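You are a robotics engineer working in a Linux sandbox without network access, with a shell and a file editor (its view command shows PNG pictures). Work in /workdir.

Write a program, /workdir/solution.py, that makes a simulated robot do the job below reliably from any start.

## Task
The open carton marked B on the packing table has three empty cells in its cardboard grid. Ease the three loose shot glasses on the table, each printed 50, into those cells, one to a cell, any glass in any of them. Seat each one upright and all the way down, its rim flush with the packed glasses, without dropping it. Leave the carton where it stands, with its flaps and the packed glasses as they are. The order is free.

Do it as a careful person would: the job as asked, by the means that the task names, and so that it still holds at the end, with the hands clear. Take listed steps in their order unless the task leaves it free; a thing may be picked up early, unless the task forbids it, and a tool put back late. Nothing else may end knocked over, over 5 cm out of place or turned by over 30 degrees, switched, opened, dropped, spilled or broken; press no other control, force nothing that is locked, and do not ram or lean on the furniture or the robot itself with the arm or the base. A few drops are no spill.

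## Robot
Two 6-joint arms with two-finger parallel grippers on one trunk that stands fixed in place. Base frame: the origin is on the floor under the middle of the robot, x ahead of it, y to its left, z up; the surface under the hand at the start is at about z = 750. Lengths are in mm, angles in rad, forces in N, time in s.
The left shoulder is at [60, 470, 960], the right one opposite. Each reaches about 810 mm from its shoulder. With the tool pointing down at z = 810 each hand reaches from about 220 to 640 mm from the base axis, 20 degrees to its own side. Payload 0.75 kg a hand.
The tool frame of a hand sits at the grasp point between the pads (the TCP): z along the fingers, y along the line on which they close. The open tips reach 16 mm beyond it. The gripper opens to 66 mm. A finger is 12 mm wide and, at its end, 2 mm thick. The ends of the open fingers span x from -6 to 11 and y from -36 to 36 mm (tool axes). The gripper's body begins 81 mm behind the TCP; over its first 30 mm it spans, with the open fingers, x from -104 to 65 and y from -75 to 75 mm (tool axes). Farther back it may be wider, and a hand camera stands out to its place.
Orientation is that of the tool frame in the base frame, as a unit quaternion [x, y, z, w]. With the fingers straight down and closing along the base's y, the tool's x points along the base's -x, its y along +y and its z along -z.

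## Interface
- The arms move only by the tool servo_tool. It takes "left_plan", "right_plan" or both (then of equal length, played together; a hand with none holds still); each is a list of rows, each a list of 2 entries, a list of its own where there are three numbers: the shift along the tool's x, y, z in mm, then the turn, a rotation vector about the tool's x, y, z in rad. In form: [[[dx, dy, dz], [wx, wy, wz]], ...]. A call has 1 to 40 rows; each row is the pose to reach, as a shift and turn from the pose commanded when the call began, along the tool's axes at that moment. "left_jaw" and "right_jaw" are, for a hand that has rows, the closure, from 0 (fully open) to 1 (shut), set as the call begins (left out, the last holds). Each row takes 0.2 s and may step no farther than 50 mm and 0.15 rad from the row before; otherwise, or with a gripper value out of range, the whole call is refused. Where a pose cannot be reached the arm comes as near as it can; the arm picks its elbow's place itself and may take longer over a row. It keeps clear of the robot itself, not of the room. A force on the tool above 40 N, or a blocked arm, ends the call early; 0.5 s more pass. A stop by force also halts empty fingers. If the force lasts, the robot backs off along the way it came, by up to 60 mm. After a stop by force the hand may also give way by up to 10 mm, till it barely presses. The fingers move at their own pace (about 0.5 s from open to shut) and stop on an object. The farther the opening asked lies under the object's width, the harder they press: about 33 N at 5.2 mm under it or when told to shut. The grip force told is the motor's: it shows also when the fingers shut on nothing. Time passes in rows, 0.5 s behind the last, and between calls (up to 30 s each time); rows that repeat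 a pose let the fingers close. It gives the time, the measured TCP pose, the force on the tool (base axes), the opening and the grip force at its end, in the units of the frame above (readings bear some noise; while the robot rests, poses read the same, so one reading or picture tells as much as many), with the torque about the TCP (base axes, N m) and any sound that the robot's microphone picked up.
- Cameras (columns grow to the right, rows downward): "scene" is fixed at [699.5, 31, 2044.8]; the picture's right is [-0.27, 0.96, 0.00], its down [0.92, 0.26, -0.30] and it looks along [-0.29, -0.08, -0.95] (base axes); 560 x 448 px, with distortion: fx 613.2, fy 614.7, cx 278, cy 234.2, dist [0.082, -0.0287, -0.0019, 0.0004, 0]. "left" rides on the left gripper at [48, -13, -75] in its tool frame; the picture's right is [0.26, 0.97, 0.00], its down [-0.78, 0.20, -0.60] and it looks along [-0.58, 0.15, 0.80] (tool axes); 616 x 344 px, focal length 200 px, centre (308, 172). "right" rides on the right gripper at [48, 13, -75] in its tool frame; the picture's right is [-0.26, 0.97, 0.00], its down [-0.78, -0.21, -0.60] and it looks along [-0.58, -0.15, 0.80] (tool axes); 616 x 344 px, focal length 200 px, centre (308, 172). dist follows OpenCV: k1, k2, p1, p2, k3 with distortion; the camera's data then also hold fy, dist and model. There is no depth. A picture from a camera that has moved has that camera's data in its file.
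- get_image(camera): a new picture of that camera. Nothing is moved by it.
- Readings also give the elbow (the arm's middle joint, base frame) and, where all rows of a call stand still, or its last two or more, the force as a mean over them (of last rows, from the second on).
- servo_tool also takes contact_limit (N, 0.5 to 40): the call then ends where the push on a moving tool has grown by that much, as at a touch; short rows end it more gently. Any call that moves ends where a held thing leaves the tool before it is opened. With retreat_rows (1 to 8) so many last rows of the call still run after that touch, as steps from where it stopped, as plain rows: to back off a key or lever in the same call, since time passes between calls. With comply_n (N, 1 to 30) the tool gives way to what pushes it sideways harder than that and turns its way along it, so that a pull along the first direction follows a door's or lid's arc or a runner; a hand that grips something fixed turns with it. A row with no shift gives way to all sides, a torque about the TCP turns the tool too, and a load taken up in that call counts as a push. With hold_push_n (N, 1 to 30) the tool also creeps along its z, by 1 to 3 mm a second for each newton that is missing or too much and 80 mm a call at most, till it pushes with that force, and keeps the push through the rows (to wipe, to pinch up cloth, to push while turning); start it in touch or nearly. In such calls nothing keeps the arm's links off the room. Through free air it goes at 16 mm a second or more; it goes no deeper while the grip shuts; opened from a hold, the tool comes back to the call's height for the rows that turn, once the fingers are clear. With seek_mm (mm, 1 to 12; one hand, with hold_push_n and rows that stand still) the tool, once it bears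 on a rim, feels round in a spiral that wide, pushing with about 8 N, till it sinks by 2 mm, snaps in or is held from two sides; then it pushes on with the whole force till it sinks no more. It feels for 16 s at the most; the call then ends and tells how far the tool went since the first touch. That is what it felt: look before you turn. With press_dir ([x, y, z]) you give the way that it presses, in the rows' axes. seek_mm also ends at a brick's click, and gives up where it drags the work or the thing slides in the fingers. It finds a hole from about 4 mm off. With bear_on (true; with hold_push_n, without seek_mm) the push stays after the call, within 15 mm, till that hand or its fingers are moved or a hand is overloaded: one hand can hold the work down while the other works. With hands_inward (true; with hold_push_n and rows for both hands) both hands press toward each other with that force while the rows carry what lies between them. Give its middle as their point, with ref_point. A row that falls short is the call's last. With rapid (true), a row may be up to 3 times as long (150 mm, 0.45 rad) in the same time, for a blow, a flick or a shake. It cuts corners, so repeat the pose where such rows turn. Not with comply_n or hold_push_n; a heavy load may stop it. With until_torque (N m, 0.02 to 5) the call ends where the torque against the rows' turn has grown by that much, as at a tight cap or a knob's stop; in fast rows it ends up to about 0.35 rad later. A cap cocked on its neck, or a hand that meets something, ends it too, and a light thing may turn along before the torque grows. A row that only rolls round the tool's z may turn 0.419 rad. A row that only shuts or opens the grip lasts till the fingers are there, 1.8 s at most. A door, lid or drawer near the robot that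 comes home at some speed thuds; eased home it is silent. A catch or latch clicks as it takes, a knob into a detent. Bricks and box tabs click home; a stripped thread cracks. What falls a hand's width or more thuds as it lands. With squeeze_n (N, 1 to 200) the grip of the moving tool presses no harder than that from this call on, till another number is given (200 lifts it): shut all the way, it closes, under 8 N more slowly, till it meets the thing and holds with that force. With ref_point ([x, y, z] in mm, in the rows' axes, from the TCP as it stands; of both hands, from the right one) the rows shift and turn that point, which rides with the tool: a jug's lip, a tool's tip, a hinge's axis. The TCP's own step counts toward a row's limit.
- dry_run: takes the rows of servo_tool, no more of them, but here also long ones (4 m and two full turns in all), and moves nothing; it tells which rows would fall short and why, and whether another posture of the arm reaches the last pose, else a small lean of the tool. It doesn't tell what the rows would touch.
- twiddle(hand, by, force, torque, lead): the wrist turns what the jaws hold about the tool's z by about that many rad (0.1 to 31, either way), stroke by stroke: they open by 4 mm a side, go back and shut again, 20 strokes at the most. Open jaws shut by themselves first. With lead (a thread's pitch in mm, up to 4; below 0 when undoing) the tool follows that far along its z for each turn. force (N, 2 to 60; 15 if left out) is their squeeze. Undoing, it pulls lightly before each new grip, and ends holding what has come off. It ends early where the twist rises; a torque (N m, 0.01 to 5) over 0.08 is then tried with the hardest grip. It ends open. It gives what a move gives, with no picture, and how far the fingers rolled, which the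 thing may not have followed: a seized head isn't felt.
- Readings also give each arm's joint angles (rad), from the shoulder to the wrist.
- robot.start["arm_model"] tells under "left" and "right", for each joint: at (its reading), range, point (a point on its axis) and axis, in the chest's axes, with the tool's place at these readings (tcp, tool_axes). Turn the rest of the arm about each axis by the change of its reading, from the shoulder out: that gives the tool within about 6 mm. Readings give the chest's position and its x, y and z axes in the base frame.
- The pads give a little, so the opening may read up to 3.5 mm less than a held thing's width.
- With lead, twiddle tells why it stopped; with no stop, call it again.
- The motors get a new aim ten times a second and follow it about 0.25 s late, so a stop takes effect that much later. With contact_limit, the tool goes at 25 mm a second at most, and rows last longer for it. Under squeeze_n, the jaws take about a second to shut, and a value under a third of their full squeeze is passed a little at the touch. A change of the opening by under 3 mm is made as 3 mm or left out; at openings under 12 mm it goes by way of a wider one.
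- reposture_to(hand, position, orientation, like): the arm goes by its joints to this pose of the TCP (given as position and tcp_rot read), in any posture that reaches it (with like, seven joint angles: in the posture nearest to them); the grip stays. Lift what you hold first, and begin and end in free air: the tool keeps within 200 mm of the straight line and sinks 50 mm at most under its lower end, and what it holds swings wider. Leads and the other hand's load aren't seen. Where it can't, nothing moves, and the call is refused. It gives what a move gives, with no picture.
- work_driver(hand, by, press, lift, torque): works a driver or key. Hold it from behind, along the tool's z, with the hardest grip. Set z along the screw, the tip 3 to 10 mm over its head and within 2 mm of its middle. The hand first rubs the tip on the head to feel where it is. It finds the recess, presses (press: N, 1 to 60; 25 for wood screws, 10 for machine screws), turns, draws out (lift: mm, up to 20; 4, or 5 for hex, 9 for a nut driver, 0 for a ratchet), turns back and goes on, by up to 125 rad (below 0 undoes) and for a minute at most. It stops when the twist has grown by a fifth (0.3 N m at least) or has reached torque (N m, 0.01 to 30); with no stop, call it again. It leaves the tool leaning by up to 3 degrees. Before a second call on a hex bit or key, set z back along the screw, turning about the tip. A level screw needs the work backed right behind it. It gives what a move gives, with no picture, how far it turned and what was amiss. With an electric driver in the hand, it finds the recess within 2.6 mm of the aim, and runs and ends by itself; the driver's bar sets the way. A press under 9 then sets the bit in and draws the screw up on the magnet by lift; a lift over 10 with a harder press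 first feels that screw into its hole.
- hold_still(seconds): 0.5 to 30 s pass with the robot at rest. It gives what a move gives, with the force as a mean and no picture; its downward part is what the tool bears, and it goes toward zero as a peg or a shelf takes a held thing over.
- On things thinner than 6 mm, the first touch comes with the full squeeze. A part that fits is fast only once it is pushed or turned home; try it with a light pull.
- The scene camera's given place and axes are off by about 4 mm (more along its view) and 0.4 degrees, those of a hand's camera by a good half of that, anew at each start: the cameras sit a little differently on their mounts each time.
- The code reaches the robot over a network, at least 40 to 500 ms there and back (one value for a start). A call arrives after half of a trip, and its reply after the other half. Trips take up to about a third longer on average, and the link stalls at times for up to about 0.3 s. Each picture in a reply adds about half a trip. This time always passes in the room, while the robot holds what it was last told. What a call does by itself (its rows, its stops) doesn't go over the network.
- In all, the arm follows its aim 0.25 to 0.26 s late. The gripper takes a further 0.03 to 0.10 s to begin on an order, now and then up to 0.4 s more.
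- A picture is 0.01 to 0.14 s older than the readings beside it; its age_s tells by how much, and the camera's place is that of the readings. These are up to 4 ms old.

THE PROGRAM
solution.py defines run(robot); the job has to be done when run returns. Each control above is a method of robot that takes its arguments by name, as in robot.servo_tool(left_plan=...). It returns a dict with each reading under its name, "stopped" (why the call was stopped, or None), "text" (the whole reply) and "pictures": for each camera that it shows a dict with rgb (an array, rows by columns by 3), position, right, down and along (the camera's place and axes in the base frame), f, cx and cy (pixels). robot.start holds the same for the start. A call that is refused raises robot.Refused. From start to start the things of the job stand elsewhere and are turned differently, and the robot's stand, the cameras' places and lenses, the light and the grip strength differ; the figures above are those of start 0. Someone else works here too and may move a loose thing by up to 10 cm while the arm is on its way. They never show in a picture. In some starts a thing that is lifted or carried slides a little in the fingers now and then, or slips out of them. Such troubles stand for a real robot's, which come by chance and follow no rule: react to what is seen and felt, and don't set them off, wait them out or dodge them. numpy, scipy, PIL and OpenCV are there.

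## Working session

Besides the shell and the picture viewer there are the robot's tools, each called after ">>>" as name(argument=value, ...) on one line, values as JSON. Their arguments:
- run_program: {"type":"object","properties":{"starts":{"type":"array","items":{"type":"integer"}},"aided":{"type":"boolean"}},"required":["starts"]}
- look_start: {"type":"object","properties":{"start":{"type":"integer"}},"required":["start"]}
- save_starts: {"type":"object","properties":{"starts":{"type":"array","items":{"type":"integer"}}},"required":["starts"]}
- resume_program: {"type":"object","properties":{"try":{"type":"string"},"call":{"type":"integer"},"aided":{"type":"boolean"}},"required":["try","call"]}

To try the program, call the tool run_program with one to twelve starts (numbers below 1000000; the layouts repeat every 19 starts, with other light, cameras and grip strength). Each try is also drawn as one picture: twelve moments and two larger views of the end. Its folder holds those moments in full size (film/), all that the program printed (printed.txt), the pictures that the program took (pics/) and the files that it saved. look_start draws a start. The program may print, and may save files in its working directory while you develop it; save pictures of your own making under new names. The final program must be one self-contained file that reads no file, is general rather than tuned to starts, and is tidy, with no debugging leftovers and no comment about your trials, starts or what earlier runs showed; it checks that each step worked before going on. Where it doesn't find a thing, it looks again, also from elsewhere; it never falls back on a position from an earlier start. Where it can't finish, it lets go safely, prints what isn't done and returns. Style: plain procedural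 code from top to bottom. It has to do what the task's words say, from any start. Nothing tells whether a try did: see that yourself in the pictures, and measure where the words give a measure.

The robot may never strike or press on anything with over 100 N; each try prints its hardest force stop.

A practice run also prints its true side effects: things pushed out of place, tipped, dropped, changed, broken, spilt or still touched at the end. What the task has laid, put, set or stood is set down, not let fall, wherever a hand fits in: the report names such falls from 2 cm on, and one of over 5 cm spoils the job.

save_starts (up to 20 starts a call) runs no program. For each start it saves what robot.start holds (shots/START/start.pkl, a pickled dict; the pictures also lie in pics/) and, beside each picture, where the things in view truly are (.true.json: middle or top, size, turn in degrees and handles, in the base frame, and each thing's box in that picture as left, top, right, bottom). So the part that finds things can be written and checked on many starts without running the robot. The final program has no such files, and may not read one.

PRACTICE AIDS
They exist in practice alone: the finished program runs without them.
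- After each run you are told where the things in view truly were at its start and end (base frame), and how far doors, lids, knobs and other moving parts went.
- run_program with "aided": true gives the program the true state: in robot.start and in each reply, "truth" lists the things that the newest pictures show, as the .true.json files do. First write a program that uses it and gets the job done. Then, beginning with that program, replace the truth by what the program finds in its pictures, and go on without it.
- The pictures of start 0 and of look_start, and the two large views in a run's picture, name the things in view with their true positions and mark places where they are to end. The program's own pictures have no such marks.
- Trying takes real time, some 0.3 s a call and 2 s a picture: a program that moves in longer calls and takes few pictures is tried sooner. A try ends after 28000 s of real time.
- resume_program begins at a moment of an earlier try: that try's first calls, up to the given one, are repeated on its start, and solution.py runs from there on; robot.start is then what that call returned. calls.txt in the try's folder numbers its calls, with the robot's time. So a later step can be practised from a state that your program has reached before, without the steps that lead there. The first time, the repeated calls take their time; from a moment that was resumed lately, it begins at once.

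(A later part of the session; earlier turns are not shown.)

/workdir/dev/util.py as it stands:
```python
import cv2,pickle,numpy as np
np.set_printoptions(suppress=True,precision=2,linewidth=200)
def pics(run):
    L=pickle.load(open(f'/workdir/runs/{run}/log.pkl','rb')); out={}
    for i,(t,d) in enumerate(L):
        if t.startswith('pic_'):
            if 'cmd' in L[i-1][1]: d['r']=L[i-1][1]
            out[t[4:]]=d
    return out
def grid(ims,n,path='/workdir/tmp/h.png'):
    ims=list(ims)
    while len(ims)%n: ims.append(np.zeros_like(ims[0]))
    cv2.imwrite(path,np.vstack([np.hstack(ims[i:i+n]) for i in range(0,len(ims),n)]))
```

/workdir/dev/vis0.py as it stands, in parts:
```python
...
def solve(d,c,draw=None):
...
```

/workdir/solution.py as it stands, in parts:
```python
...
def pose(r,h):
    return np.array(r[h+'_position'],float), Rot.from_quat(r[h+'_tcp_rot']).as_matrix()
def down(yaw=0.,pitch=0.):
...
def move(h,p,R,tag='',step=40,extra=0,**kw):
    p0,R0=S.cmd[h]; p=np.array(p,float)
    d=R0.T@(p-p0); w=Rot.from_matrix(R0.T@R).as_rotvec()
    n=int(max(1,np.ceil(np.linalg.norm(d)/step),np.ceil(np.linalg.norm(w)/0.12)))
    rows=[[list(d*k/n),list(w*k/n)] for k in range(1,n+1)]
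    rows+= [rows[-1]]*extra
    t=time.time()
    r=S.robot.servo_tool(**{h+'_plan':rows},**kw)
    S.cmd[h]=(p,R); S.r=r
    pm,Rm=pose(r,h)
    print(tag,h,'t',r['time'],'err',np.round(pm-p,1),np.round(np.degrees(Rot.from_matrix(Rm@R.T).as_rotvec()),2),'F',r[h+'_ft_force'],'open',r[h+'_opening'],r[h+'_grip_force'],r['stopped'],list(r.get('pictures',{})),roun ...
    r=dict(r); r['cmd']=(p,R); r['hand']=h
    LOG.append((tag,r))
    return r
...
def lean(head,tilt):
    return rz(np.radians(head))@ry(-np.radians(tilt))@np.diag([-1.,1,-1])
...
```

```bash
cd /workdir/dev; cat > p1_head.py <<'EOF'
"""Ease three loose shot glasses into the empty cells of carton B.

The hand cameras do all the measuring.  The carton's grid calibrates each arm,
a glass is taken by its rim with the tool leaning as far as the reach needs,
and it is lowered in small, checked steps with the fingers in the cell's corners.
Lengths are in mm and angles in rad; a pose is a 4 x 4 matrix.
"""
import cv2
import numpy as np
from scipy.optimize import least_squares
from scipy.spatial.transform import Rotation

# Arms: shoulder, link lengths, and the joint range that keeps the elbow bent.
SHOULDER_X, SHOULDER_Y, SHOULDER_Z = 60.0, 470.0, 960.0
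UPPER_ARM, FOREARM, HAND, ELBOW_OFFSET = 305.8, 300.0, 199.8, 0.1961
JOINT_LOW = np.array([-2.9, -1.6, 0.85, -1.5, 0.25, -2.9])
JOINT_HIGH = np.array([2.9, 1.1, 2.95, 1.5, 2.1, 2.9])
# The least that friction makes a moving joint trail its command.
FRICTION = np.array([1.5, 11.0, 3.0, 2.0, 3.0, 2.5]) * 1e-3
FULL_OPENING = 66.0
# Outline of a finger's end as its camera sees it: x, y beyond the pad, z.
FINGER_OUTLINE = np.array([[15.1, 14.7, -15.0], [8.8, 0.5, 16.8],
                           [-0.9, 0.0, 15.5], [-11.7, 3.0, -15.0]])
FINGER_TIP = np.array([3.0, 0.0, 16.0])

# Glass: its frame is at the middle of the rim, z up.
TABLE_Z = 750.0
GLASS_HEIGHT, GLASS_RADIUS, RIM_RADIUS = 62.0, 25.5, 24.85
GLASS_FOOT = np.array([0.0, 0.0, -GLASS_HEIGHT])

# Carton: its frame is in the middle, level with the packed rims, x along the
# long side, y toward the narrow flap.
PACKED_RIM_Z = 815.0
PITCH, DIVIDER_Z, WALL_Z = 55.0, -6.0, 4.0
CELLS = np.array([[x * PITCH, y * PITCH, 0.0]
                  for x in (-1.5, -0.5, 0.5, 1.5) for y in (-1, 0, 1)])
HALF_LENGTH, HALF_WIDTH = 109.0, 81.5
# Flaps: outward direction, length, and rise above the horizontal.
FLAPS = (((0, 1), 66.0, 0.175), ((0, -1), 100.0, 0.175),
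         ((1, 0), 40.0, 1.19), ((-1, 0), 40.0, 0.96))


# ------------------------------------------------------------------ geometry

def pose(position=(0, 0, 0), rotation=None):
    result = np.eye(4)
    result[:3, 3] = position
    if rotation is not None:
        result[:3, :3] = rotation
    return result


def turn(vector):
    return cv2.Rodrigues(np.array(vector, float))[0]


def turn_y(angle):
    return turn([0, angle, 0])


def turn_z(angle):
    return turn([0, 0, angle])


def turn_vector(rotation):
    return Rotation.from_matrix(rotation).as_rotvec()


def inverse(frame):
    return pose(-frame[:3, :3].T @ frame[:3, 3], frame[:3, :3].T)


def apply(frame, points):
    return np.asarray(points) @ frame[:3, :3].T + frame[:3, 3]


def shifted(frame, shift):
    return pose(shift) @ frame


def heading_of(frame):
    return np.arctan2(frame[1, 0], frame[0, 0])


def leaning(heading, lean):
    """Tool axes: fingers down, pointing toward the heading by the lean."""
    return turn_z(heading) @ turn_y(-lean) @ np.diag([-1.0, 1.0, -1.0])


def between(start, end, share):
    swing = turn_vector(end[:3, :3] @ start[:3, :3].T)
    return pose(start[:3, 3] + share * (end[:3, 3] - start[:3, 3]),
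                turn(share * swing) @ start[:3, :3])


def circle(count):
    angles = np.arange(count) * 2 * np.pi / count
    return np.c_[np.cos(angles), np.sin(angles), np.zeros(count)]


# ---------------------------------------------------------------- kinematics

def shoulder(arm):
    return np.array([SHOULDER_X, arm["side"] * SHOULDER_Y, SHOULDER_Z])


def tool_pose(arm, joints):
    sense = -arm["side"]
    plane = turn_z(sense * joints[0])
    upper = plane @ turn_y(joints[1] + ELBOW_OFFSET)
    fore = plane @ turn_y(joints[1] + joints[2])
    tool = fore @ turn_z(sense * joints[3]) @ turn_y(joints[4]) @ turn_z(sense * joints[5])
    return pose(shoulder(arm) + UPPER_ARM * upper[:, 2] + FOREARM * fore[:, 2]
                + HAND * tool[:, 2], tool)


def joints_for(arm, tool):
    sense = -arm["side"]
    wrist = tool[:3, 3] - HAND * tool[:3, 2] - shoulder(arm)
    reach = np.linalg.norm(wrist)
    cosine = np.clip((reach ** 2 - UPPER_ARM ** 2 - FOREARM ** 2)
                     / (2 * UPPER_ARM * FOREARM), -1, 1)
    bend = np.arccos(cosine)
    bearing = np.arctan2(wrist[1], wrist[0])
    upper = (np.arccos(wrist[2] / reach)
             - np.arctan2(FOREARM * np.sin(bend), UPPER_ARM + FOREARM * cosine))
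    rest = (turn_z(bearing) @ turn_y(upper + bend)).T @ tool[:3, :3]
    return np.array([sense * bearing, upper - ELBOW_OFFSET, bend + ELBOW_OFFSET,
                     sense * np.arctan2(rest[1, 2], rest[0, 2]),
                     np.arccos(np.clip(rest[2, 2], -1, 1)),
                     sense * np.arctan2(rest[2, 1], -rest[2, 0])])


def reachable(arm, tool, margin=0.0):
    joints = joints_for(arm, tool) - arm["offsets"]
    return bool(np.all(joints > JOINT_LOW + margin) and np.all(joints < JOINT_HIGH - margin))


def tool_now(arm):
    """Where the tool truly is, as far as the arm is calibrated."""
    return tool_pose(arm, arm["joints"] + arm["offsets"])


def read_pose(arm, reply):
    rotation = Rotation.from_quat(reply[arm["name"] + "_tcp_rot"]).as_matrix()
    return pose(reply[arm["name"] + "_position"], rotation)


def take_readings(arm, reply):
    arm["joints"] = joints_for(arm, read_pose(arm, reply))
    arm["opening"] = reply[arm["name"] + "_opening"]
    arm["grip_force"] = reply[arm["name"] + "_grip_force"]


def new_arm(name, side, start):
    axes = np.array([[side * 0.256, -0.776, -0.5764],
                     [0.9667, side * 0.2052, side * 0.153],
                     [0.0, -0.5964, 0.8027]])
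    mount = pose([47.7, -side * 12.6, -75.5], Rotation.from_matrix(axes).as_matrix())
    arm = {"name": name, "side": side, "stated_mount": mount, "mount": mount,
           "offsets": np.zeros(6), "lead": np.zeros(6), "sightings": [], "carton": None}
    arm["command"] = read_pose(arm, start)
    take_readings(arm, start)
    return arm


# -------------------------------------------------------------------- motion

def send(robot, arm, commands, **options):
    """Play commanded poses; False if the robot stopped short."""
    for first in range(0, len(commands), 20):
        chunk = commands[first:first + 20]
        steps = [inverse(arm["command"]) @ command for command in chunk]
        rows = [[step[:3, 3].tolist(), turn_vector(step[:3, :3]).tolist()] for step in steps]
        reply = robot.servo_tool(**{arm["name"] + "_plan": rows}, **options)
        take_readings(arm, reply)
        if reply["stopped"] or "out of reach" in reply["text"]:
            arm["command"] = read_pose(arm, reply)
            return False
        arm["command"] = chunk[-1]
    return True


def follow(robot, arm, path, **options):
    """Drive through joint readings, leading each moving joint by its friction."""
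    start = arm["joints"]
    lead = joints_for(arm, arm["command"]) - start
    sense = np.zeros(6)
    previous = start
    commands = [arm["command"]]
    for index, joints in enumerate(path):
        moving = np.abs(joints - previous) > 3e-4
        sense = np.where(moving, np.sign(joints - previous), sense)
        lead = np.where(moving, arm["lead"] + sense * FRICTION, lead)
        for waypoint in [start, joints] if index == 0 else [joints]:
            last, command = commands[-1], tool_pose(arm, waypoint + lead)
            count = step_count(last, command, 45.0, 0.14)
            commands += [between(last, command, (k + 1) / count) for k in range(count)]
        previous = np.where(moving, joints, previous)
    if not send(robot, arm, commands[1:] + commands[-1:], **options):
        return False
    trail = joints_for(arm, arm["command"]) - arm["joints"]
    stuck = np.abs(arm["joints"] - start) < 0.25 * np.abs(path[-1] - start)
    arm["lead"] = np.where(sense != 0, trail - sense * (FRICTION - 8e-4 * stuck), arm["lead"])
    return True


def step_count(start, end, length, angle):
    distance = np.linalg.norm(end[:3, 3] - start[:3, 3])
    swing = np.linalg.norm(turn_vector(end[:3, :3] @ start[:3, :3].T))
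    return int(max(distance / length, swing / angle)) + 1


def move(robot, arm, goal, step=25.0, **options):
    """Go to a pose on a straight line, starting and ending softly."""
    start = tool_now(arm)
    count = step_count(start, goal, step, 0.09) + 1
    shares = np.r_[np.arange(1, count) - 0.5, count - 1] / (count - 1)
    path = [joints_for(arm, between(start, goal, share)) - arm["offsets"] for share in shares]
    return follow(robot, arm, path, **options)


def nudge(robot, arm, goal, point, step=6.0):
    """A short move that puts a point of the tool where the goal has it.

    Wrist joints that are nearly right are left to stand, so that their friction
    adds no scatter.
    """
    start = arm["joints"]
    wanted = joints_for(arm, goal) - arm["offsets"]
    wanted[3:] = np.where(np.abs(wanted - start)[3:] < 0.008, start[3:], wanted[3:])

    def miss(major):
        joints = np.r_[major, wanted[3:]] + arm["offsets"]
        return apply(tool_pose(arm, joints), point) - apply(goal, point)

    wanted[:3] = least_squares(miss, wanted[:3]).x
    count = step_count(tool_now(arm), goal, step, 0.04)
    return follow(robot, arm, [start + (wanted - start) * (k + 1) / count for k in range(count)])


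def settle(robot, arm, goal, point, sideways=0.7, height=1.5, tries=7):
    """Nudge until the point is within the given tolerances; True if it is."""
    for attempt in range(tries + 1):
        tool = tool_now(arm)
        miss = apply(goal, point) - apply(tool, point)
        swing = np.linalg.norm(turn_vector(goal[:3, :3] @ tool[:3, :3].T))
        level = abs(miss[2]) < height
        if level and np.hypot(miss[0], miss[1]) < sideways and swing < 0.018:
            return True
        if attempt < tries:
            nudge(robot, arm, shifted(goal, [0, 0, -miss[2] * level]), point)
    return False


def set_opening(robot, arm, opening):
    closure = float(np.clip(1 - opening / FULL_OPENING, 0, 1))
    send(robot, arm, [arm["command"]] * 3, **{arm["name"] + "_jaw": closure})


EOF
cat > p2_vision.py <<'EOF'
# ------------------------------------------------------------------ pictures

def look(robot, arm):
    """Take a picture with the arm's camera, and the arm's pose with it."""
    return make_view(arm, robot.get_image(camera=arm["name"])["pictures"][arm["name"]])


def make_view(arm, picture):
    axes = np.c_[picture["right"], picture["down"], picture["along"]]
    camera = pose(picture["position"], Rotation.from_matrix(axes).as_matrix())
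    arm["joints"] = joints_for(arm, camera @ inverse(arm["stated_mount"]))
    rgb = np.asarray(picture["rgb"], np.float32)
    shade = np.log(rgb @ np.float32([0.5, 0.4, 0.1]) + 12)
    view = {"arm": arm, "joints": arm["joints"], "opening": arm["opening"], "rgb": rgb,
            "shade": cv2.GaussianBlur(shade, (0, 0), 0.5), "focal": picture["f"],
            "centre": np.array([picture["cx"], picture["cy"]]) - 0.5}
    view["free"] = free_of_fingers(view)
    return view


def camera_pose(view):
    arm = view["arm"]
    return tool_pose(arm, view["joints"] + arm["offsets"]) @ arm["mount"]


def project(view, camera, points):
    """Pixels and depths of points, for a camera pose given in the points' frame."""
    local = apply(inverse(camera), points)
    depth = np.maximum(local[..., 2], 1.0)
    return view["focal"] * local[..., :2] / depth[..., None] + view["centre"], depth


def sample(image, pixels):
    return cv2.remap(image, pixels.astype(np.float32), None, cv2.INTER_LINEAR,
                     borderMode=cv2.BORDER_REPLICATE)


def is_free(view, pixels):
    return sample(view["free"], pixels.reshape(-1, pixels.shape[-2], 2)).reshape(
        pixels.shape[:-1]) > 127


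def on_finger(points, opening, side):
    return (points + [0, opening / 2, 0]) * [1, side, 1]


def free_of_fingers(view):
    """Mask of the pixels that the fingers don't cover."""
    hull = np.vstack([FINGER_OUTLINE, [[-12, 15, -15], [24, 30, -40], [24, 4, -40], [-22, 4, -45],
                                       [-22, 30, -45], [22, 40, -60], [-22, 5, -70], [10, 5, -70]]])
    mask = np.zeros(view["shade"].shape, np.uint8)
    mask[1:-1, 1:-1] = 255
    for side in (1, -1):
        pixels = project(view, view["arm"]["mount"], on_finger(hull, view["opening"], side))[0]
        cv2.fillConvexPoly(mask, cv2.convexHull(np.clip(pixels, -3000, 3000).astype(np.int32)), 0)
    return cv2.erode(mask, np.ones((7, 7), np.uint8))


def normals_at(view, camera, points, tangents):
    pixels, depth = project(view, camera, points)
    along = project(view, camera, points + 0.1 * tangents)[0] - pixels
    along /= np.linalg.norm(along, axis=1, keepdims=True) + 1e-9
    return pixels, depth, along, np.c_[-along[:, 1], along[:, 0]]


def calibrate_mount(arm, views):
    """Find where the camera sits on the hand from the outline of the open fingers."""
    view = views[0]
    red = np.max([each["rgb"][..., 0] for each in views], axis=0)
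    points, tangents = [], []
    for side in (1, -1):
        corners = on_finger(FINGER_OUTLINE, FULL_OPENING, side)
        for start, end, count in zip(corners, corners[1:], (14, 4, 14)):
            points += [start + (end - start) * (k + 1) / (count + 1) for k in range(count)]
            tangents += [(end - start) * side] * count
    points, tangents = np.array(points), np.array(tangents)
    spread = np.array([2.0, 2.0, 2.0, 0.003, 0.003, 0.003])

    def mount(change):
        return arm["stated_mount"] @ pose(change[:3], turn(change[3:]))

    change = np.zeros(6)
    for reach in (16, 10, 5, 3):
        pixels, _, _, normals = normals_at(view, mount(change), points, 0.01 * tangents)
        steps = np.arange(-reach - 1, reach + 1.1, 0.25)
        profile = sample(red, pixels[:, None] + steps[:, None] * normals[:, None])
        rise = profile[:, 8:] - profile[:, :-8]
        found = pixels + steps[4:-4][rise.argmax(axis=1), None] * normals
        clear = rise.max(axis=1) > 20

        def misfit(trial):
            miss = ((project(view, mount(trial), points)[0] - found) * normals).sum(axis=1)
            return np.r_[miss * clear / 0.4, trial / spread]

        change = least_squares(misfit, change, loss="soft_l1", x_scale=spread).x
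    arm["mount"] = mount(change)


# ------------------------------------------------------------- model fitting
# A model is a set of points on thin lines: bright divider tops and dark rims.
# Each point has a tangent, a sign (+1 bright, -1 dark) and the cell it is in.

def rim_model(centre=(0, 0, 0), cell=0, count=72):
    ring = circle(count)
    return {"points": RIM_RADIUS * ring + centre, "tangents": np.cross([0, 0, 1], ring),
            "sign": -np.ones(count), "cell": np.full(count, cell)}


def carton_model(filled):
    lines = [([x, y, DIVIDER_Z], [0, 1, 0]) for x in (-PITCH, 0, PITCH)
             for y in np.arange(-78, 79, 3.0) if abs(abs(y) - PITCH / 2) > 3]
    lines += [([x, y, DIVIDER_Z], [1, 0, 0]) for y in (-PITCH / 2, PITCH / 2)
              for x in np.arange(-105, 106, 3.0) if min(abs(x), abs(abs(x) - PITCH)) > 3]
    parts = [{"points": [line[0] for line in lines], "tangents": [line[1] for line in lines],
              "sign": np.ones(len(lines)), "cell": np.full(len(lines), -1)}]
    parts += [rim_model(CELLS[cell], cell, 40) for cell in filled]
    return {key: np.concatenate([part[key] for part in parts]) for key in parts[0]}


def find_lines(view, camera, points, tangents, sign, reach):
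    """For each point, the offset in pixels to the nearest thin line and its contrast."""
    pixels, depth, along, normals = normals_at(view, camera, points, tangents)
    flank = np.clip(np.where(sign > 0, 1.0, 0.65) * view["focal"] / depth + 1.1, 1.6, 4.0)
    steps = np.arange(-np.ceil(2 * reach) - 1, np.ceil(2 * reach) + 1.1, 0.5)

    def profile(offset):
        spots = pixels[:, None] + (steps + offset[:, None])[..., None] * normals[:, None]
        total = sum(sample(view["shade"], spots + k * along[:, None]) for k in (-1.2, 0, 1.2))
        return total / 3 * sign[:, None]

    middle, left, right = profile(0 * flank), profile(-flank), profile(flank)
    contrast = np.minimum(middle - left, middle - right)
    ridge = middle - (left + right) / 2
    merit = np.sqrt(np.maximum(contrast, 0)) * np.exp(-0.5 * (steps / (1.5 * reach)) ** 2)
    rows = np.arange(len(points))
    best = np.clip(merit.argmax(axis=1), 2, len(steps) - 3)
    best += np.argmax([contrast[rows, best + k] for k in (-1, 0, 1)], axis=0) - 1
    before, peak, after = (ridge[rows, best + k] for k in (-1, 0, 1))
    fine = 0.5 * (before - after) / np.minimum(before - 2 * peak + after, -1e-6)
    visible = is_free(view, pixels) & (depth > 20)
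    return steps[best] + 0.5 * np.clip(fine, -1, 1), contrast[rows, best], normals, visible


def fit_model(view, model, guess, spread, reaches=(6, 4, 3, 2, 1.5, 1.2, 1.2)):
    """Fit a model's pose; spread is how far the guess may be off, in mm and in rad.

    Gives the pose, and for each point whether it is in view and whether it is matched.
    """
    camera, frame = camera_pose(view), guess
    prior = np.diag(np.repeat(np.array(spread, float), 3) ** -2)
    for reach in reaches:
        points = apply(frame, model["points"])
        offset, contrast, normals, visible = find_lines(
            view, camera, points, model["tangents"] @ frame[:3, :3].T, model["sign"], reach)
        local = apply(inverse(camera), points)
        depth = np.maximum(local[:, 2], 1.0)
        slope = np.c_[normals, -(normals * local[:, :2]).sum(axis=1) / depth]
        slope = (view["focal"] / depth[:, None] * slope) @ camera[:3, :3].T
        jacobian = np.c_[slope, np.cross(points - frame[:3, 3], slope)]
        drift = np.r_[frame[:3, 3] - guess[:3, 3], turn_vector(frame[:3, :3] @ guess[:3, :3].T)]
        weight = np.clip(contrast / 0.15, 0, 1) * visible
        change = np.zeros(6)
        for _ in range(5):
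            robust = weight / (1 + ((offset - jacobian @ change) / (0.45 * reach)) ** 2)
            change = np.linalg.solve(jacobian.T @ (jacobian * robust[:, None]) + prior,
                                     jacobian.T @ (robust * offset) - prior @ drift)
        frame = pose(frame[:3, 3] + change[:3], turn(change[3:]) @ frame[:3, :3])
    matched = visible & (contrast > 0.04) & (np.abs(offset - jacobian @ change) < 0.8)
    return {"pose": frame, "visible": visible, "matched": matched, "count": int(matched.sum()),
            "share": matched.sum() / max(visible.sum(), 1)}


def top_view(view, frame, half_size, scale):
    """The picture as seen from above on the frame's x-y plane, and where it is valid."""
    ticks = np.arange(-half_size, half_size + scale / 2, scale)
    grid = np.stack(np.meshgrid(ticks, ticks, [0.0], indexing="ij"), axis=-1)[:, :, 0]
    pixels, depth = project(view, inverse(frame) @ camera_pose(view), grid)
    valid = is_free(view, pixels) & (depth > 20)
    return sample(view["shade"], pixels), valid, apply(frame, grid)


def slide(image, shift):
    """The image whose every pixel holds the value found that many rows and columns on."""
    matrix = np.float32([[1, 0, -shift[1]], [0, 1, -shift[0]]])
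    return cv2.warpAffine(image, matrix, image.shape[::-1])


def ridge_map(image, valid, across, limit):
    contrast = image - np.maximum(slide(image, across), slide(image, -np.array(across)))
    return np.float32(np.clip(contrast / limit, 0, 1) * valid)


def peaks(score, count, gap):
    score = score.copy()
    for _ in range(count):
        row, column = np.unravel_index(score.argmax(), score.shape)
        yield score[row, column], row, column
        score[max(row - gap, 0):row + gap + 1, max(column - gap, 0):column + gap + 1] = -np.inf


def ground_below(view, height):
    """A level frame at that height, under the part of the picture that is clear."""
    camera = camera_pose(view)
    ray = camera[:3, :3] @ [0, -0.45, 1]
    return pose(camera[:3, 3] + ray * (height - camera[2, 3]) / ray[2])


# ---------------------------------------------------------------- the carton

def search_carton(view):
    """Look all over the picture for the grid; the best fit, or None."""
    scale, guesses = 2.0, []
    for heading in np.arange(-90, 90, 5) * np.pi / 180:
        frame = ground_below(view, PACKED_RIM_Z + DIVIDER_Z) @ pose(rotation=turn_z(heading))
        image, valid, spots = top_view(view, frame, 380, scale)
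        cross = cv2.dilate(ridge_map(image, valid, (1.5, 0), 0.25), np.ones((4, 1), np.uint8))
        along = cv2.dilate(ridge_map(image, valid, (0, 1.5), 0.25), np.ones((1, 4), np.uint8))
        cross = cv2.blur(cross, (int(2 * HALF_WIDTH / scale), 1))
        along = cv2.blur(along, (1, int(2 * HALF_LENGTH / scale)))
        score = (sum(slide(cross, (k * PITCH / scale, 0)) for k in (-1, 0, 1))
                 + sum(slide(along, (0, k * PITCH / scale)) for k in (-0.5, 0.5)))
        guesses += [(value, pose(spots[row, column] - [0, 0, DIVIDER_Z], turn_z(heading)))
                    for value, row, column in peaks(score, 3, 12)]
    guesses.sort(key=lambda guess: -guess[0])
    model = carton_model(range(len(CELLS)))
    fits = [fit_model(view, model, guess, (30, 0.1)) for _, guess in guesses[:8]]
    best = max(fits, key=lambda fit: fit["count"])
    fits += [fit_model(view, model, best["pose"] @ pose([x * PITCH, y * PITCH, 0]), (30, 0.1))
             for x in (-1, 0, 1) for y in (-1, 0, 1)]
    best = max(fits, key=lambda fit: fit["count"])
    return best if best["count"] > 170 and best["share"] > 0.42 else None


def track_carton(view, filled, guess, wander):
    """Fit the carton near where it is expected, give or take wander; None if it isn't there."""
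    model = carton_model(filled)
    shifts = [np.zeros(3)] + [ring * 6.0 * way for ring in range(1, int(wander / 6) + 1)
                              for way in circle(6 * ring)]
    fits = [fit_model(view, model, shifted(guess, shift), (10, 0.05)) for shift in shifts]
    best = max(fits, key=lambda fit: fit["count"])
    return best if best["count"] > 90 and best["share"] > 0.5 else None


def calibrate_joints(arm):
    """Find the joints' offsets that make all of the arm's sightings show one level carton."""
    spread = np.array([0.012, 0.012, 0.012, 0.04, 0.04, 0.04, 4.0])

    def carton_seen(sighting, offsets):
        joints, in_camera = sighting
        return tool_pose(arm, joints + offsets) @ arm["mount"] @ in_camera

    def carton(values):
        return pose([values[7], values[8], PACKED_RIM_Z + values[6]], turn_z(values[9]))

    def misfit(values):
        misses = [inverse(carton(values)) @ carton_seen(sighting, values[:6])
                  for sighting in arm["sightings"]]
        return np.concatenate([np.r_[miss[:3, 3] / 1.0, turn_vector(miss[:3, :3]) / 0.004]
                               for miss in misses] + [values[:7] / spread])

    latest = carton_seen(arm["sightings"][-1], arm["offsets"])
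    first = np.r_[arm["offsets"], 0, latest[:2, 3], heading_of(latest)]
    values = least_squares(misfit, first, loss="soft_l1", x_scale=np.r_[spread, 5, 5, 0.04]).x
    arm["offsets"], arm["carton"] = values[:6], carton(values)
    arm["table_z"] = TABLE_Z + values[6]


# --------------------------------------------------------------- the glasses

def search_rims(view, height, half_size=330):
    """Fits of all the level rims at about that height in the picture."""
    scale, ways = 1.25, circle(24)
    image, valid, spots = top_view(view, ground_below(view, height), half_size, scale)
    score, seen = np.zeros(image.shape, np.float32), np.zeros(image.shape, np.float32)
    for way in ways[:12, :2]:
        ridge = cv2.dilate(ridge_map(-image, valid, 2.6 / scale * way, 0.1),
                           np.ones((2, 2), np.uint8))
        for offset in (RIM_RADIUS / scale * way, -RIM_RADIUS / scale * way):
            score += slide(ridge, offset)
            seen += slide(np.float32(valid), offset)
    score = score / np.maximum(seen, 0.7 * len(ways))
    fits = [fit_model(view, rim_model(), pose(spots[row, column]), (8, 0.004), (2, 1.5, 1.2, 1.2))
            for value, row, column in peaks(score, 20, 24) if value > 0.25]
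    return [fit for fit in fits if fit["count"] >= 26 and fit["share"] > 0.5]


EOF
cat > mk.sh <<'EOF'
#!/bin/sh
# usage: mk.sh file...   -> core.py (parts) ; solution.py = core + extra files
cd /workdir/dev
cat p[0-9]_*.py > core.py
cat core.py "$@" > ../solution.py
EOF
chmod +x mk.sh
cat > dbg.py <<'EOF'


import pickle as _pk, time as _tm
_LOG=[]
np.set_printoptions(suppress=True,precision=2,linewidth=200)
_make_view=make_view
def make_view(arm,picture):
    import sys
    v=_make_view(arm,picture)
    fr=sys._getframe(1); names=[]
    while fr is not None and len(names)<4: names.append(fr.f_code.co_name); fr=fr.f_back
    _LOG.append(('view',dict(pic=picture,arm={k:x for k,x in arm.items() if k!='sightings'},stack=names)))
    v['id']=len(_LOG)-1
    return v
_send=send
def send(robot,arm,commands,**o):
    class R:
        def servo_tool(self,**k):
            r=robot.servo_tool(**k); n=arm['name']
            _LOG.append(('move',dict(hand=n,time=r['time'],stopped=r['stopped'],force=r[n+'_ft_force'],pos=r[n+'_position'],opening=r[n+'_opening'],grip=r[n+'_grip_force'],text=r['text'],truth=r.get('truth'),rows=len(k[n+'_plan']))))
            extra=[l for l in r['text'].split('\n') if not l.startswith(('time','left_','right_','chest','left joints allow','right joints allow'))]
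            if extra: print('   !!',r['time'],n,' | '.join(extra)[:300])
            return r
    return _send(R(),arm,commands,**o)
_run=run
def run(robot):
    try: _run(robot)
    finally: _pk.dump(_LOG,open('log.pkl','wb'))
EOF
cat > e4.py <<'EOF'
SURVEY=[(400,190,1030,15,-15),(330,300,1030,15,-20),(460,330,1030,15,-20),(520,380,1000,15,-5)]
def run(robot):
    arms=[new_arm('right',-1,robot.start),new_arm('left',1,robot.start)]
    for arm in arms:
        s=arm['side']
        make_view(arm,robot.start['pictures'][arm['name']])
        for k,(x,y,z,h,l) in enumerate(SURVEY[1:2]+SURVEY):
            g=pose([x,s*y,z],leaning(-s*np.radians(h),np.radians(l)))
            assert reachable(arm,g),(k,joints_for(arm,g))
            move(robot,arm,g)
            look(robot,arm)
            if k==0: set_opening(robot,arm,3)
        move(robot,arm,pose([260,s*380,1020],leaning(0,0)))
EOF
./mk.sh e4.py dbg.py; python3 -c "
from core import *
np.set_printoptions(precision=2,suppress=True)
arm={'side':-1,'offsets':np.zeros(6)}
for x,y,z,h,l in [(400,190,1030,15,-15),(330,300,1030,15,-20),(460,330,1030,15,-20),(520,380,1000,15,-5)]:
    print(joints_for(arm,pose([x,-y,z],leaning(np.radians(h),np.radians(l)))))
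"
```

```text
[0.65 0.47 1.03 0.1  1.89 0.4 ]
[0.51 0.09 1.6  0.09 1.79 0.25]
[0.33 0.49 1.02 0.02 1.99 0.07]
[ 0.2   0.46  1.12 -0.01  1.65 -0.07]
```

>>> run_program(starts=[19,25,31,35], aided=true)

```text
start 19: the program ran to its end; ended at 34 s after 24 calls; force stops 0; side effects: none; picture: runs/006_start19/film.png
truly, at the start (base frame, mm): glass middle [375.0, 83.0, 781.0], turned 93.0 degrees; carton B top [370.0, -69.0, 753.0], turned 180.0 degrees; glass middle [383.0, -296.0, 781.0], turned -90.0 degrees; glass middle [499.0, 237.0, 781.0], turned 87.0 degrees; carton b wide flap middle [370.0, -202.0, 829.0], turned to 170.0 degrees (shut 0.0, open 170.0); carton b narrow flap middle [370.0, 47.0, 826.0], turned to 170.0 degrees (shut 0.0, open 170.0); carton b far dust flap middle [488.0, -69.0, 836.0], turned to 112.0 degrees (shut 0.0, open 125.0); glass middle [452.0, -124.0, 784.0], turned -33.0 degrees; glass middle [342.0, -124.0, 784.0], turned -173.0 degrees; glass middle [397.0, -69.0, 784.0], turned -118.0 degrees; divider middle [370.0, -69.0, 781.0], turned 180.0 degrees; glass middle [287.0, -124.0, 784.0], turned -18.0 degrees; glass middle [452.0, -69.0, 784.0], turned 96.0 degrees; carton middle [370.0, -69.0, 784.0], turned 180.0 degrees; carton b near dust flap middle [248.0, -69.0, 834.0], turned to 125.0 degrees (shut 0.0, open 125.0); glass middle [287.0, -69.0, 784.0], turned -144.0 degrees
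truly, at the end (base frame, mm): glass middle [375.0, 83.0, 781.0], turned 93.0 degrees; carton B top [370.0, -69.0, 753.0], turned 180.0 degrees; glass middle [383.0, -296.0, 781.0], turned -90.0 degrees; glass middle [499.0, 237.0, 781.0], turned 87.0 degrees; carton b wide flap middle [370.0, -202.0, 829.0], turned to 170.0 degrees (shut 0.0, open 170.0); parcel scale tare button middle [494.0, 315.0, 769.0], slid to -0.0 (shut 0.0, open 2.0); glass middle [287.0, -124.0, 784.0], turned -18.0 degrees; glass middle [342.0, -124.0, 784.0], turned -173.0 degrees; carton b near dust flap middle [248.0, -69.0, 834.0], turned to 125.0 degrees (shut 0.0, open 125.0); glass middle [287.0, -69.0, 784.0], turned -144.0 degrees; carton b narrow flap middle [370.0, 47.0, 826.0], turned to 170.0 degrees (shut 0.0, open 170.0); glass middle [452.0, -124.0, 784.0], turned -33.0 degrees; parcel scale middle [580.0, 370.0, 759.0], turned -90.0 degrees; divider middle [370.0, -69.0, 781.0], turned 180.0 degrees; carton middle [370.0, -69.0, 784.0], turned 180.0 degrees; glass middle [397.0, -69.0, 784.0], turned -118.0 degrees
truly, parts that move: carton b wide flap turns from 0 (shut) to 170 (open) degrees: 170 at the start, 170 to 170 on the way, 170 at the end; carton b narrow flap turns from 0 (shut) to 170 (open) degrees: 170 at the start, 170 to 170 on the way, 170 at the end; carton b far dust flap turns from 0 (shut) to 125 (open) degrees: 112 at the start, 112 to 112 on the way, 112 at the end; carton b near dust flap turns from 0 (shut) to 125 (open) degrees: 125 at the start, 125 to 125 on the way, 125 at the end; parcel scale tare button slides from 0 (shut) to 2 (open) mm: -0 at the start, -0 to -0 on the way, -0 at the end; label printer print button slides from 0 (shut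) to 2 (open) mm: -0 at the start, -0 to -0 on the way, -0 at the end

start 25: the program ran to its end; ended at 35 s after 24 calls; force stops 0; side effects: none; picture: runs/006_start25/film.png
truly, at the start (base frame, mm): glass middle [237.0, 214.0, 781.0], turned 177.0 degrees; carton B top [320.0, -50.0, 753.0], turned -180.0 degrees; glass middle [264.0, -249.0, 781.0], turned 91.0 degrees; glass middle [332.0, 130.0, 781.0], turned -93.0 degrees; carton b narrow flap middle [320.0, 66.0, 826.0], turned to 170.0 degrees (shut 0.0, open 170.0); glass middle [402.0, 5.0, 784.0], turned 33.0 degrees; carton b far dust flap middle [438.0, -50.0, 836.0], turned to 112.0 degrees (shut 0.0, open 125.0); glass middle [292.0, 5.0, 784.0], turned 37.0 degrees; carton b near dust flap middle [198.0, -50.0, 834.0], turned to 125.0 degrees (shut 0.0, open 125.0); carton b wide flap middle [320.0, -183.0, 829.0], turned to 170.0 degrees (shut 0.0, open 170.0); glass middle [402.0, -50.0, 784.0], turned 96.0 degrees; glass middle [347.0, -50.0, 784.0], turned -118.0 degrees; divider middle [320.0, -50.0, 781.0], turned 180.0 degrees; glass middle [237.0, 5.0, 784.0], turned 120.0 degrees; carton middle [320.0, -50.0, 784.0], turned -180.0 degrees; glass middle [292.0, -105.0, 784.0], turned -173.0 degrees
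truly, at the end (base frame, mm): glass middle [237.0, 214.0, 781.0], turned 177.0 degrees; carton B top [320.0, -50.0, 753.0], turned -180.0 degrees; glass middle [264.0, -249.0, 781.0], turned 91.0 degrees; glass middle [332.0, 130.0, 781.0], turned -93.0 degrees; carton b wide flap middle [320.0, -183.0, 829.0], turned to 170.0 degrees (shut 0.0, open 170.0); parcel scale tare button middle [494.0, 365.0, 769.0], slid to -0.0 (shut 0.0, open 2.0); glass middle [237.0, -105.0, 784.0], turned -18.0 degrees; glass middle [292.0, -105.0, 784.0], turned -173.0 degrees; carton b narrow flap middle [320.0, 66.0, 826.0], turned to 170.0 degrees (shut 0.0, open 170.0); carton b near dust flap middle [198.0, -50.0, 834.0], turned to 125.0 degrees (shut 0.0, open 125.0); glass middle [402.0, -105.0, 784.0], turned -33.0 degrees; parcel scale middle [580.0, 420.0, 759.0], turned -90.0 degrees; glass middle [237.0, -50.0, 784.0], turned -144.0 degrees; divider middle [320.0, -50.0, 781.0], turned 180.0 degrees; carton middle [320.0, -50.0, 784.0], turned -180.0 degrees; carton b far dust flap middle [438.0, -50.0, 836.0], turned to 112.0 degrees (shut 0.0, open 125.0)
truly, parts that move: carton b narrow flap turns from 0 (shut) to 170 (open) degrees: 170 at the start, 170 to 170 on the way, 170 at the end; carton b far dust flap turns from 0 (shut) to 125 (open) degrees: 112 at the start, 112 to 112 on the way, 112 at the end; carton b near dust flap turns from 0 (shut) to 125 (open) degrees: 125 at the start, 125 to 125 on the way, 125 at the end; carton b wide flap turns from 0 (shut) to 170 (open) degrees: 170 at the start, 170 to 170 on the way, 170 at the end; parcel scale tare button slides from 0 (shut) to 2 (open) mm: -0 at the start, -0 to -0 on the way, -0 at the end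; label printer power button slides from 0 (shut) to 2 (open) mm: -0 at the start, -0 to -0 on the way, -0 at the end; label printer print button slides from 0 (shut) to 2 (open) mm: -0 at the start, -0 to -0 on the way, -0 at the end

start 31: the program ran to its end; ended at 39 s after 24 calls; force stops 0; side effects: none; picture: runs/006_start31/film.png
truly, at the start (base frame, mm): glass middle [328.0, 83.0, 781.0], turned -92.0 degrees; carton B top [320.0, -128.0, 753.0], turned 180.0 degrees; glass middle [315.0, -413.0, 781.0], turned 180.0 degrees; glass middle [328.0, 257.0, 781.0], turned 175.0 degrees; carton b narrow flap middle [320.0, -12.0, 826.0], turned to 170.0 degrees (shut 0.0, open 170.0); carton b wide flap middle [320.0, -261.0, 829.0], turned to 170.0 degrees (shut 0.0, open 170.0); carton b far dust flap middle [438.0, -128.0, 836.0], turned to 112.0 degrees (shut 0.0, open 125.0); glass middle [292.0, -73.0, 784.0], turned 37.0 degrees; glass middle [402.0, -73.0, 784.0], turned 33.0 degrees; glass middle [237.0, -73.0, 784.0], turned 120.0 degrees; divider middle [320.0, -128.0, 781.0], turned 180.0 degrees; glass middle [347.0, -128.0, 784.0], turned -118.0 degrees; carton b near dust flap middle [198.0, -128.0, 834.0], turned to 125.0 degrees (shut 0.0, open 125.0); glass middle [402.0, -128.0, 784.0], turned 96.0 degrees; carton middle [320.0, -128.0, 784.0], turned 180.0 degrees; glass middle [402.0, -183.0, 784.0], turned -33.0 degrees
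truly, at the end (base frame, mm): glass middle [328.0, 83.0, 781.0], turned -92.0 degrees; carton B top [320.0, -128.0, 753.0], turned 180.0 degrees; glass middle [315.0, -413.0, 781.0], turned 180.0 degrees; glass middle [328.0, 257.0, 781.0], turned 175.0 degrees; carton b wide flap middle [320.0, -261.0, 829.0], turned to 170.0 degrees (shut 0.0, open 170.0); glass middle [237.0, -183.0, 784.0], turned -18.0 degrees; glass middle [292.0, -183.0, 784.0], turned -173.0 degrees; parcel scale tare button middle [444.0, 315.0, 769.0], slid to -0.0 (shut 0.0, open 2.0); carton b near dust flap middle [198.0, -128.0, 834.0], turned to 125.0 degrees (shut 0.0, open 125.0); glass middle [402.0, -183.0, 784.0], turned -33.0 degrees; glass middle [237.0, -128.0, 784.0], turned -144.0 degrees; divider middle [320.0, -128.0, 781.0], turned 180.0 degrees; carton middle [320.0, -128.0, 784.0], turned 180.0 degrees; carton b far dust flap middle [438.0, -128.0, 836.0], turned to 112.0 degrees (shut 0.0, open 125.0); glass middle [347.0, -128.0, 784.0], turned -118.0 degrees; parcel scale middle [530.0, 370.0, 759.0], turned -90.0 degrees
truly, parts that move: carton b narrow flap turns from 0 (shut) to 170 (open) degrees: 170 at the start, 170 to 170 on the way, 170 at the end; carton b wide flap turns from 0 (shut) to 170 (open) degrees: 170 at the start, 170 to 170 on the way, 170 at the end; carton b far dust flap turns from 0 (shut) to 125 (open) degrees: 112 at the start, 112 to 112 on the way, 112 at the end; carton b near dust flap turns from 0 (shut) to 125 (open) degrees: 125 at the start, 125 to 125 on the way, 125 at the end; parcel scale tare button slides from 0 (shut) to 2 (open) mm: -0 at the start, -0 to -0 on the way, -0 at the end; label printer power button slides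 from 0 (shut) to 2 (open) mm: -0 at the start, -0 to -0 on the way, -0 at the end

start 35: the program ran to its end; ended at 42 s after 24 calls; force stops 0; side effects: none; picture: runs/006_start35/film.png
truly, at the start (base frame, mm): glass middle [386.0, 294.0, 781.0], turned 2.0 degrees; carton B top [420.0, 28.0, 753.0], turned 180.0 degrees; glass middle [339.0, -260.0, 781.0], turned -85.0 degrees; glass middle [437.0, 216.0, 781.0], turned -179.0 degrees; carton b wide flap middle [420.0, -105.0, 829.0], turned to 170.0 degrees (shut 0.0, open 170.0); glass middle [392.0, -27.0, 784.0], turned -173.0 degrees; glass middle [337.0, -27.0, 784.0], turned -18.0 degrees; carton b near dust flap middle [298.0, 28.0, 834.0], turned to 125.0 degrees (shut 0.0, open 125.0); glass middle [502.0, -27.0, 784.0], turned -33.0 degrees; divider middle [420.0, 28.0, 781.0], turned 180.0 degrees; carton b far dust flap middle [538.0, 28.0, 836.0], turned to 112.0 degrees (shut 0.0, open 125.0); glass middle [448.0, 28.0, 784.0], turned -118.0 degrees; glass middle [338.0, 28.0, 784.0], turned -144.0 degrees; carton middle [420.0, 28.0, 784.0], turned 180.0 degrees; glass middle [503.0, 28.0, 784.0], turned 96.0 degrees; carton b narrow flap middle [420.0, 144.0, 826.0], turned to 170.0 degrees (shut 0.0, open 170.0)
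truly, at the end (base frame, mm): glass middle [386.0, 294.0, 781.0], turned 2.0 degrees; carton B top [420.0, 28.0, 753.0], turned 180.0 degrees; glass middle [339.0, -260.0, 781.0], turned -85.0 degrees; glass middle [437.0, 216.0, 781.0], turned -179.0 degrees; carton b narrow flap middle [420.0, 144.0, 826.0], turned to 170.0 degrees (shut 0.0, open 170.0); carton b wide flap middle [420.0, -105.0, 829.0], turned to 170.0 degrees (shut 0.0, open 170.0); parcel scale tare button middle [544.0, 415.0, 769.0], slid to -0.0 (shut 0.0, open 2.0); glass middle [338.0, 83.0, 784.0], turned 120.0 degrees; carton b near dust flap middle [298.0, 28.0, 834.0], turned to 125.0 degrees (shut 0.0, open 125.0); glass middle [393.0, 83.0, 784.0], turned 37.0 degrees; glass middle [337.0, -27.0, 784.0], turned -18.0 degrees; glass middle [338.0, 28.0, 784.0], turned -144.0 degrees
truly, parts that move: carton b wide flap turns from 0 (shut) to 170 (open) degrees: 170 at the start, 170 to 170 on the way, 170 at the end; carton b near dust flap turns from 0 (shut) to 125 (open) degrees: 125 at the start, 125 to 125 on the way, 125 at the end; carton b far dust flap turns from 0 (shut) to 125 (open) degrees: 112 at the start, 112 to 112 on the way, 112 at the end; carton b narrow flap turns from 0 (shut) to 170 (open) degrees: 170 at the start, 170 to 170 on the way, 170 at the end; parcel scale tare button slides from 0 (shut) to 2 (open) mm: -0 at the start, -0 to -0 on the way, -0 at the end
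```

```bash
cd /workdir/dev; cat >> util.py <<'EOF'
def log(run): return pickle.load(open(f'/workdir/runs/{run}/log.pkl','rb'))
def views(run,share=False):
    import core
    out=[]; arms={}
    for i,(t,d) in enumerate(log(run)):
        if t!='view': continue
        arm=dict(d['arm'],sightings=[])
        if share:
            op=arm['opening']; arm=arms.setdefault(arm['name'],arm); arm['opening']=op
        v=core.make_view(arm,d['pic']); v['id']=i; v['stack']=d['stack']; out.append(v)
    return out
def bgr(v,s=1): return cv2.resize(v['rgb'][:,:,::-1].astype(np.uint8),None,fx=s,fy=s,interpolation=cv2.INTER_CUBIC)
def draw(im,v,model,fit,s=1):
    import core
    u=core.project(v,core.camera_pose(v),core.apply(fit['pose'],model['points']))[0]
    for a,o,g in zip(u,fit['visible'],fit['matched']):
        if o: cv2.circle(im,tuple(((a+.5)*s-.5).round().astype(int)),0 if s<2 else 1,(0,255,0) if g else (0,0,255),-1)
EOF
cat > an4.py <<'EOF'
from util import *
from core import *
import time,sys
ims=[]
for s in (19,25,31,35):
    V=views(f'006_start{s}',True)
    for h in ('right','left'):
        W=[v for v in V if v['arm']['name']==h]; arm=W[0]['arm']
        calibrate_mount(arm,W[:2]); print(s,h,'mount',arm['mount'][:3,3]-arm['stated_mount'][:3,3])
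        for v in W[1:]:
            t=time.time(); f=search_carton(v); v['fit']=f
            if f:
                M=carton_model(range(12)); occ=[(f['matched'][M['cell']==k].sum(),f['visible'][M['cell']==k].sum()) for k in range(12)]
                print('  ',v['id'],f['count'],round(f['share'],2),f['pose'][:3,3],np.degrees(turn_vector(f['pose'][:3,:3])),' '.join(f'{a}/{b}' for a,b in occ),round(time.time()-t,1))
                arm['sightings'].append((v['joints'],inverse(camera_pose(v))@f['pose']))
        if arm['sightings']: calibrate_joints(arm); print('  off',arm['offsets']*1e3,arm['carton'][:3,3],np.degrees(heading_of(arm['carton'])))
        for v in W[2:]:
            t=time.time(); F=search_rims(v,812); im=bgr(v)
            if v['fit']: 
                pass
            o=[]
            for f in F:
                p=f['pose'][:3,3]; draw(im,v,rim_model(),f)
                if arm['carton'] is not None and (abs(apply(inverse(arm['carton']),p))[:2]<[112,85]).all(): continue
                o.append(f"{p.round(1)} {f['count']} {f['share']:.2f}")
            print('    rims',v['id'],o,round(time.time()-t,1))
            if s==25: ims.append(im)
grid([ims[i] for i in (0,4,1,5,2,6)],2)
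EOF
python3 an4.py
```

```text
19 right mount [-0.21  0.92 -3.59]
   5 339 0.48 [350.97 -33.86 816.59] [  1.12  -0.64 -92.76] 2/40 2/40 0/40 36/40 32/40 2/34 26/35 3/40 20/29 26/33 24/40 2/29 0.8
   7 270 0.51 [328.56 -65.83 817.86] [-0.19 -1.01 -2.78] 1/40 1/40 2/40 27/40 31/40 36/40 16/18 6/27 32/40 0/0 0/0 2/5 0.8
   9 440 0.68 [385.82 -64.11 813.13] [ 0.05 -1.18 -2.58] 9/15 13/17 10/13 17/40 2/40 35/40 3/40 23/40 7/40 19/27 26/40 36/40 0.8
  off [ -0.    -6.4    0.47  -8.72  28.09 -54.66] [335.28 -70.35 820.74] 0.21853539723731252
    rims 5 ['[ 377.5 -299.3  808.8] 69 0.96'] 0.1
    rims 7 [] 0.1
    rims 9 ['[ 375.4 -296.8  808.7] 72 1.00'] 0.1
    rims 11 [] 0.1
19 left mount [-1.38  0.13  5.8 ]
   15 361 0.48 [826.69 146.63 721.45] [-17.52  34.45 -66.67] 23/40 32/40 21/40 9/40 11/40 26/40 19/40 23/40 13/40 5/40 15/40 39/40 0.8
   18 359 0.59 [343.82 -64.81 822.61] [-0.43  2.64 -3.46] 1/6 5/12 9/14 24/31 0/40 19/40 3/40 18/40 1/40 21/40 17/40 11/23 0.8
  off [    0.      -5.37     4.5   -250.43  -236.82 -1696.29] [180.67  32.95 813.22] -98.90753896061283
    rims 18 ['[360.7 225.2 808.6] 37 0.51', '[165.2 290.1 814.1] 34 0.64'] 0.1
    rims 20 [] 0.1
    rims 22 [] 0.1
    rims 24 ['[468.  504.  806.5] 40 0.56'] 0.1
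25 right mount [ 1.47  1.28 -4.68]
   2 200 0.43 [247.73 -21.24 814.78] [-0.19  1.04 87.41] 12/16 27/40 0/24 2/12 31/40 0/25 7/7 36/40 0/26 0/0 2/23 0/9 0.8
   5 337 0.47 [351.84 -23.51 815.19] [-0.31  0.92 87.51] 16/31 3/40 27/31 23/32 29/40 0/33 35/40 0/40 29/35 2/40 2/40 2/37 0.8
   7 385 0.73 [328.66 -52.45 813.81] [-0.64  0.61 -2.6 ] 31/40 31/40 37/40 29/40 3/40 36/40 3/18 21/27 6/40 0/0 0/0 5/5 0.8
   9 308 0.49 [385.31 -48.89 815.33] [-0.6   0.51 -2.44] 8/13 1/13 3/6 2/40 28/40 1/25 28/40 24/40 32/40 0/40 0/40 0/40 0.8
  off [ -0.     0.49  -2.89  50.38 -27.49 146.32] [372.34 -15.94 816.7 ] -10.101126402169374
    rims 5 [] 0.1
    rims 7 ['[ 273.9 -225.1  806. ] 61 0.85'] 0.1
    rims 9 [] 0.1
    rims 11 [] 0.1
25 left mount [0.53 0.24 0.48]
   18 330 0.58 [344.84 -83.43 831.31] [ -3.74   0.68 -88.02] 14/23 3/40 30/40 0/23 35/40 34/40 10/16 1/40 34/40 0/0 1/12 2/28 0.9
   20 219 0.68 [324.27 -58.15 832.57] [-1.92  2.5   2.53] 0/0 0/0 14/27 0/0 1/13 25/40 0/0 21/27 5/40 0/8 17/21 7/11 0.9
  off [ -0.    24.04 -24.98 -10.69 -25.71 140.83] [395.74 -69.29 816.26] 9.75414022692907
    rims 18 ['[349.1 113.1 805.7] 72 1.00'] 0.1
    rims 20 ['[371.6 127.  809.3] 49 1.00', '[261.4 192.5 805.2] 72 1.00'] 0.1
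    rims 22 ['[378.2 109.4 806.9] 46 0.98'] 0.1
    rims 24 [] 0.1
31 right mount [-0.63 -2.94  1.55]
   2 240 0.8 [ 322.35 -134.16  811.35] [-1.58 -0.3  -0.56] 34/40 38/40 34/40 19/24 2/21 16/18 0/0 0/0 0/0 15/18 0/0 0/0 0.8
   5 317 0.48 [ 349.39 -105.73  813.51] [ -1.34  -2.06 -90.6 ] 2/31 1/40 0/36 28/31 1/40 24/30 1/31 25/40 15/27 27/31 7/40 18/26 0.9
   7 353 0.52 [ 295.07 -106.54  810.64] [ -0.93  -1.38 -90.58] 2/40 2/40 2/40 34/40 37/40 5/27 35/40 3/40 15/18 37/40 29/40 5/13 0.9
   9 320 0.54 [ 349.99 -105.2   810.47] [ -1.6   -1.5  -90.58] 0/11 2/40 1/40 11/11 0/40 33/40 0/9 33/40 37/40 9/9 0/40 35/40 0.9
  off [  0.     7.27 -15.    29.42  -3.59   1.32] [334.37 -92.95 817.86] -90.53487996840639
    rims 5 ['[ 309.7 -408.7  807.4] 72 1.00', '[329.4  94.9 811.4] 72 1.00'] 0.1
    rims 7 ['[ 314.4 -407.8  807.9] 72 1.00', '[ 239.1 -172.8  814.4] 69 0.96', '[ 240.1 -117.3  815. ] 69 0.96', '[240.8 -61.2 814.8] 62 0.86'] 0.1
    rims 9 ['[ 313.4 -405.3  808.6] 41 1.00'] 0.1
    rims 11 [] 0.1
31 left mount [ 0.1  -0.89 -0.96]
   18 415 0.67 [ 337.76 -110.89  795.44] [4.1  0.54 3.09] 4/7 6/10 7/8 22/32 2/40 21/40 5/40 27/40 3/40 29/40 28/40 23/40 0.8
   20 278 0.64 [ 338.05 -106.7   786.79] [4.57 0.61 2.69] 0/0 0/8 24/40 0/0 2/23 18/40 0/12 24/40 7/40 9/17 11/21 9/13 0.8
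  off [  0.     1.9   -0.1   39.62 -42.66 -69.55] [ 321.05 -134.35  815.87] -0.6009007268933289
    rims 18 ['[330.8  74.4 806.2] 72 1.00', '[332.9 251.6 804.3] 72 1.00'] 0.1
    rims 20 ['[332.   75.  810.7] 46 1.00', '[334.3 249.9 808.2] 38 1.00'] 0.1
    rims 22 ['[330.   73.4 807.8] 72 1.00', '[331.7 249.7 805.3] 63 0.98'] 0.1
    rims 24 [] 0.1
35 right mount [-1.44 -2.05  1.58]
   5 370 0.6 [365.6   32.4  818.88] [ 0.81  0.2  -0.66] 0/21 0/21 0/21 35/40 35/40 34/40 35/40 5/40 34/40 2/12 16/21 1/33 0.8
   7 232 0.44 [340.02   3.14 821.38] [  0.5    0.31 -90.77] 0/0 13/18 24/27 1/36 33/40 4/23 1/40 30/40 10/14 5/40 0/33 0/0 0.8
   9 281 0.73 [423.22  31.84 819.79] [-0.02 -0.43 -0.61] 18/25 0/0 0/0 30/40 1/16 0/0 12/40 24/26 0/0 22/30 34/40 2/10 0.8
  off [  -0.     -1.67    2.15 -100.17   13.62 -284.99] [321.34 -10.48 819.87] 14.246879968379032
    rims 5 ['[ 368.6 -293.6  807.1] 72 1.00'] 0.1
    rims 7 ['[ 333.4 -275.2  810.9] 30 1.00'] 0.1
    rims 9 ['[ 321.2 -308.1  812.5] 71 0.99'] 0.1
    rims 11 [] 0.1
35 left mount [-3.03 -2.49  3.21]
   18 337 0.64 [395.3  -12.23 846.17] [-9.2   1.74 -3.3 ] 15/25 27/37 26/40 29/40 2/40 21/40 2/40 21/28 0/18 10/13 0/0 0/0 0.8
  off [   0.      5.28    4.39 -144.58   59.22   11.14] [412.13  47.88 815.42] -2.3571662305578673
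    rims 18 ['[389.7 317.4 805. ] 68 0.94'] 0.1
    rims 20 [] 0.1
    rims 22 ['[423.3 237.5 807.1] 70 0.97', '[374.3 318.7 805.1] 63 0.88'] 0.1
    rims 24 [] 0.1
```

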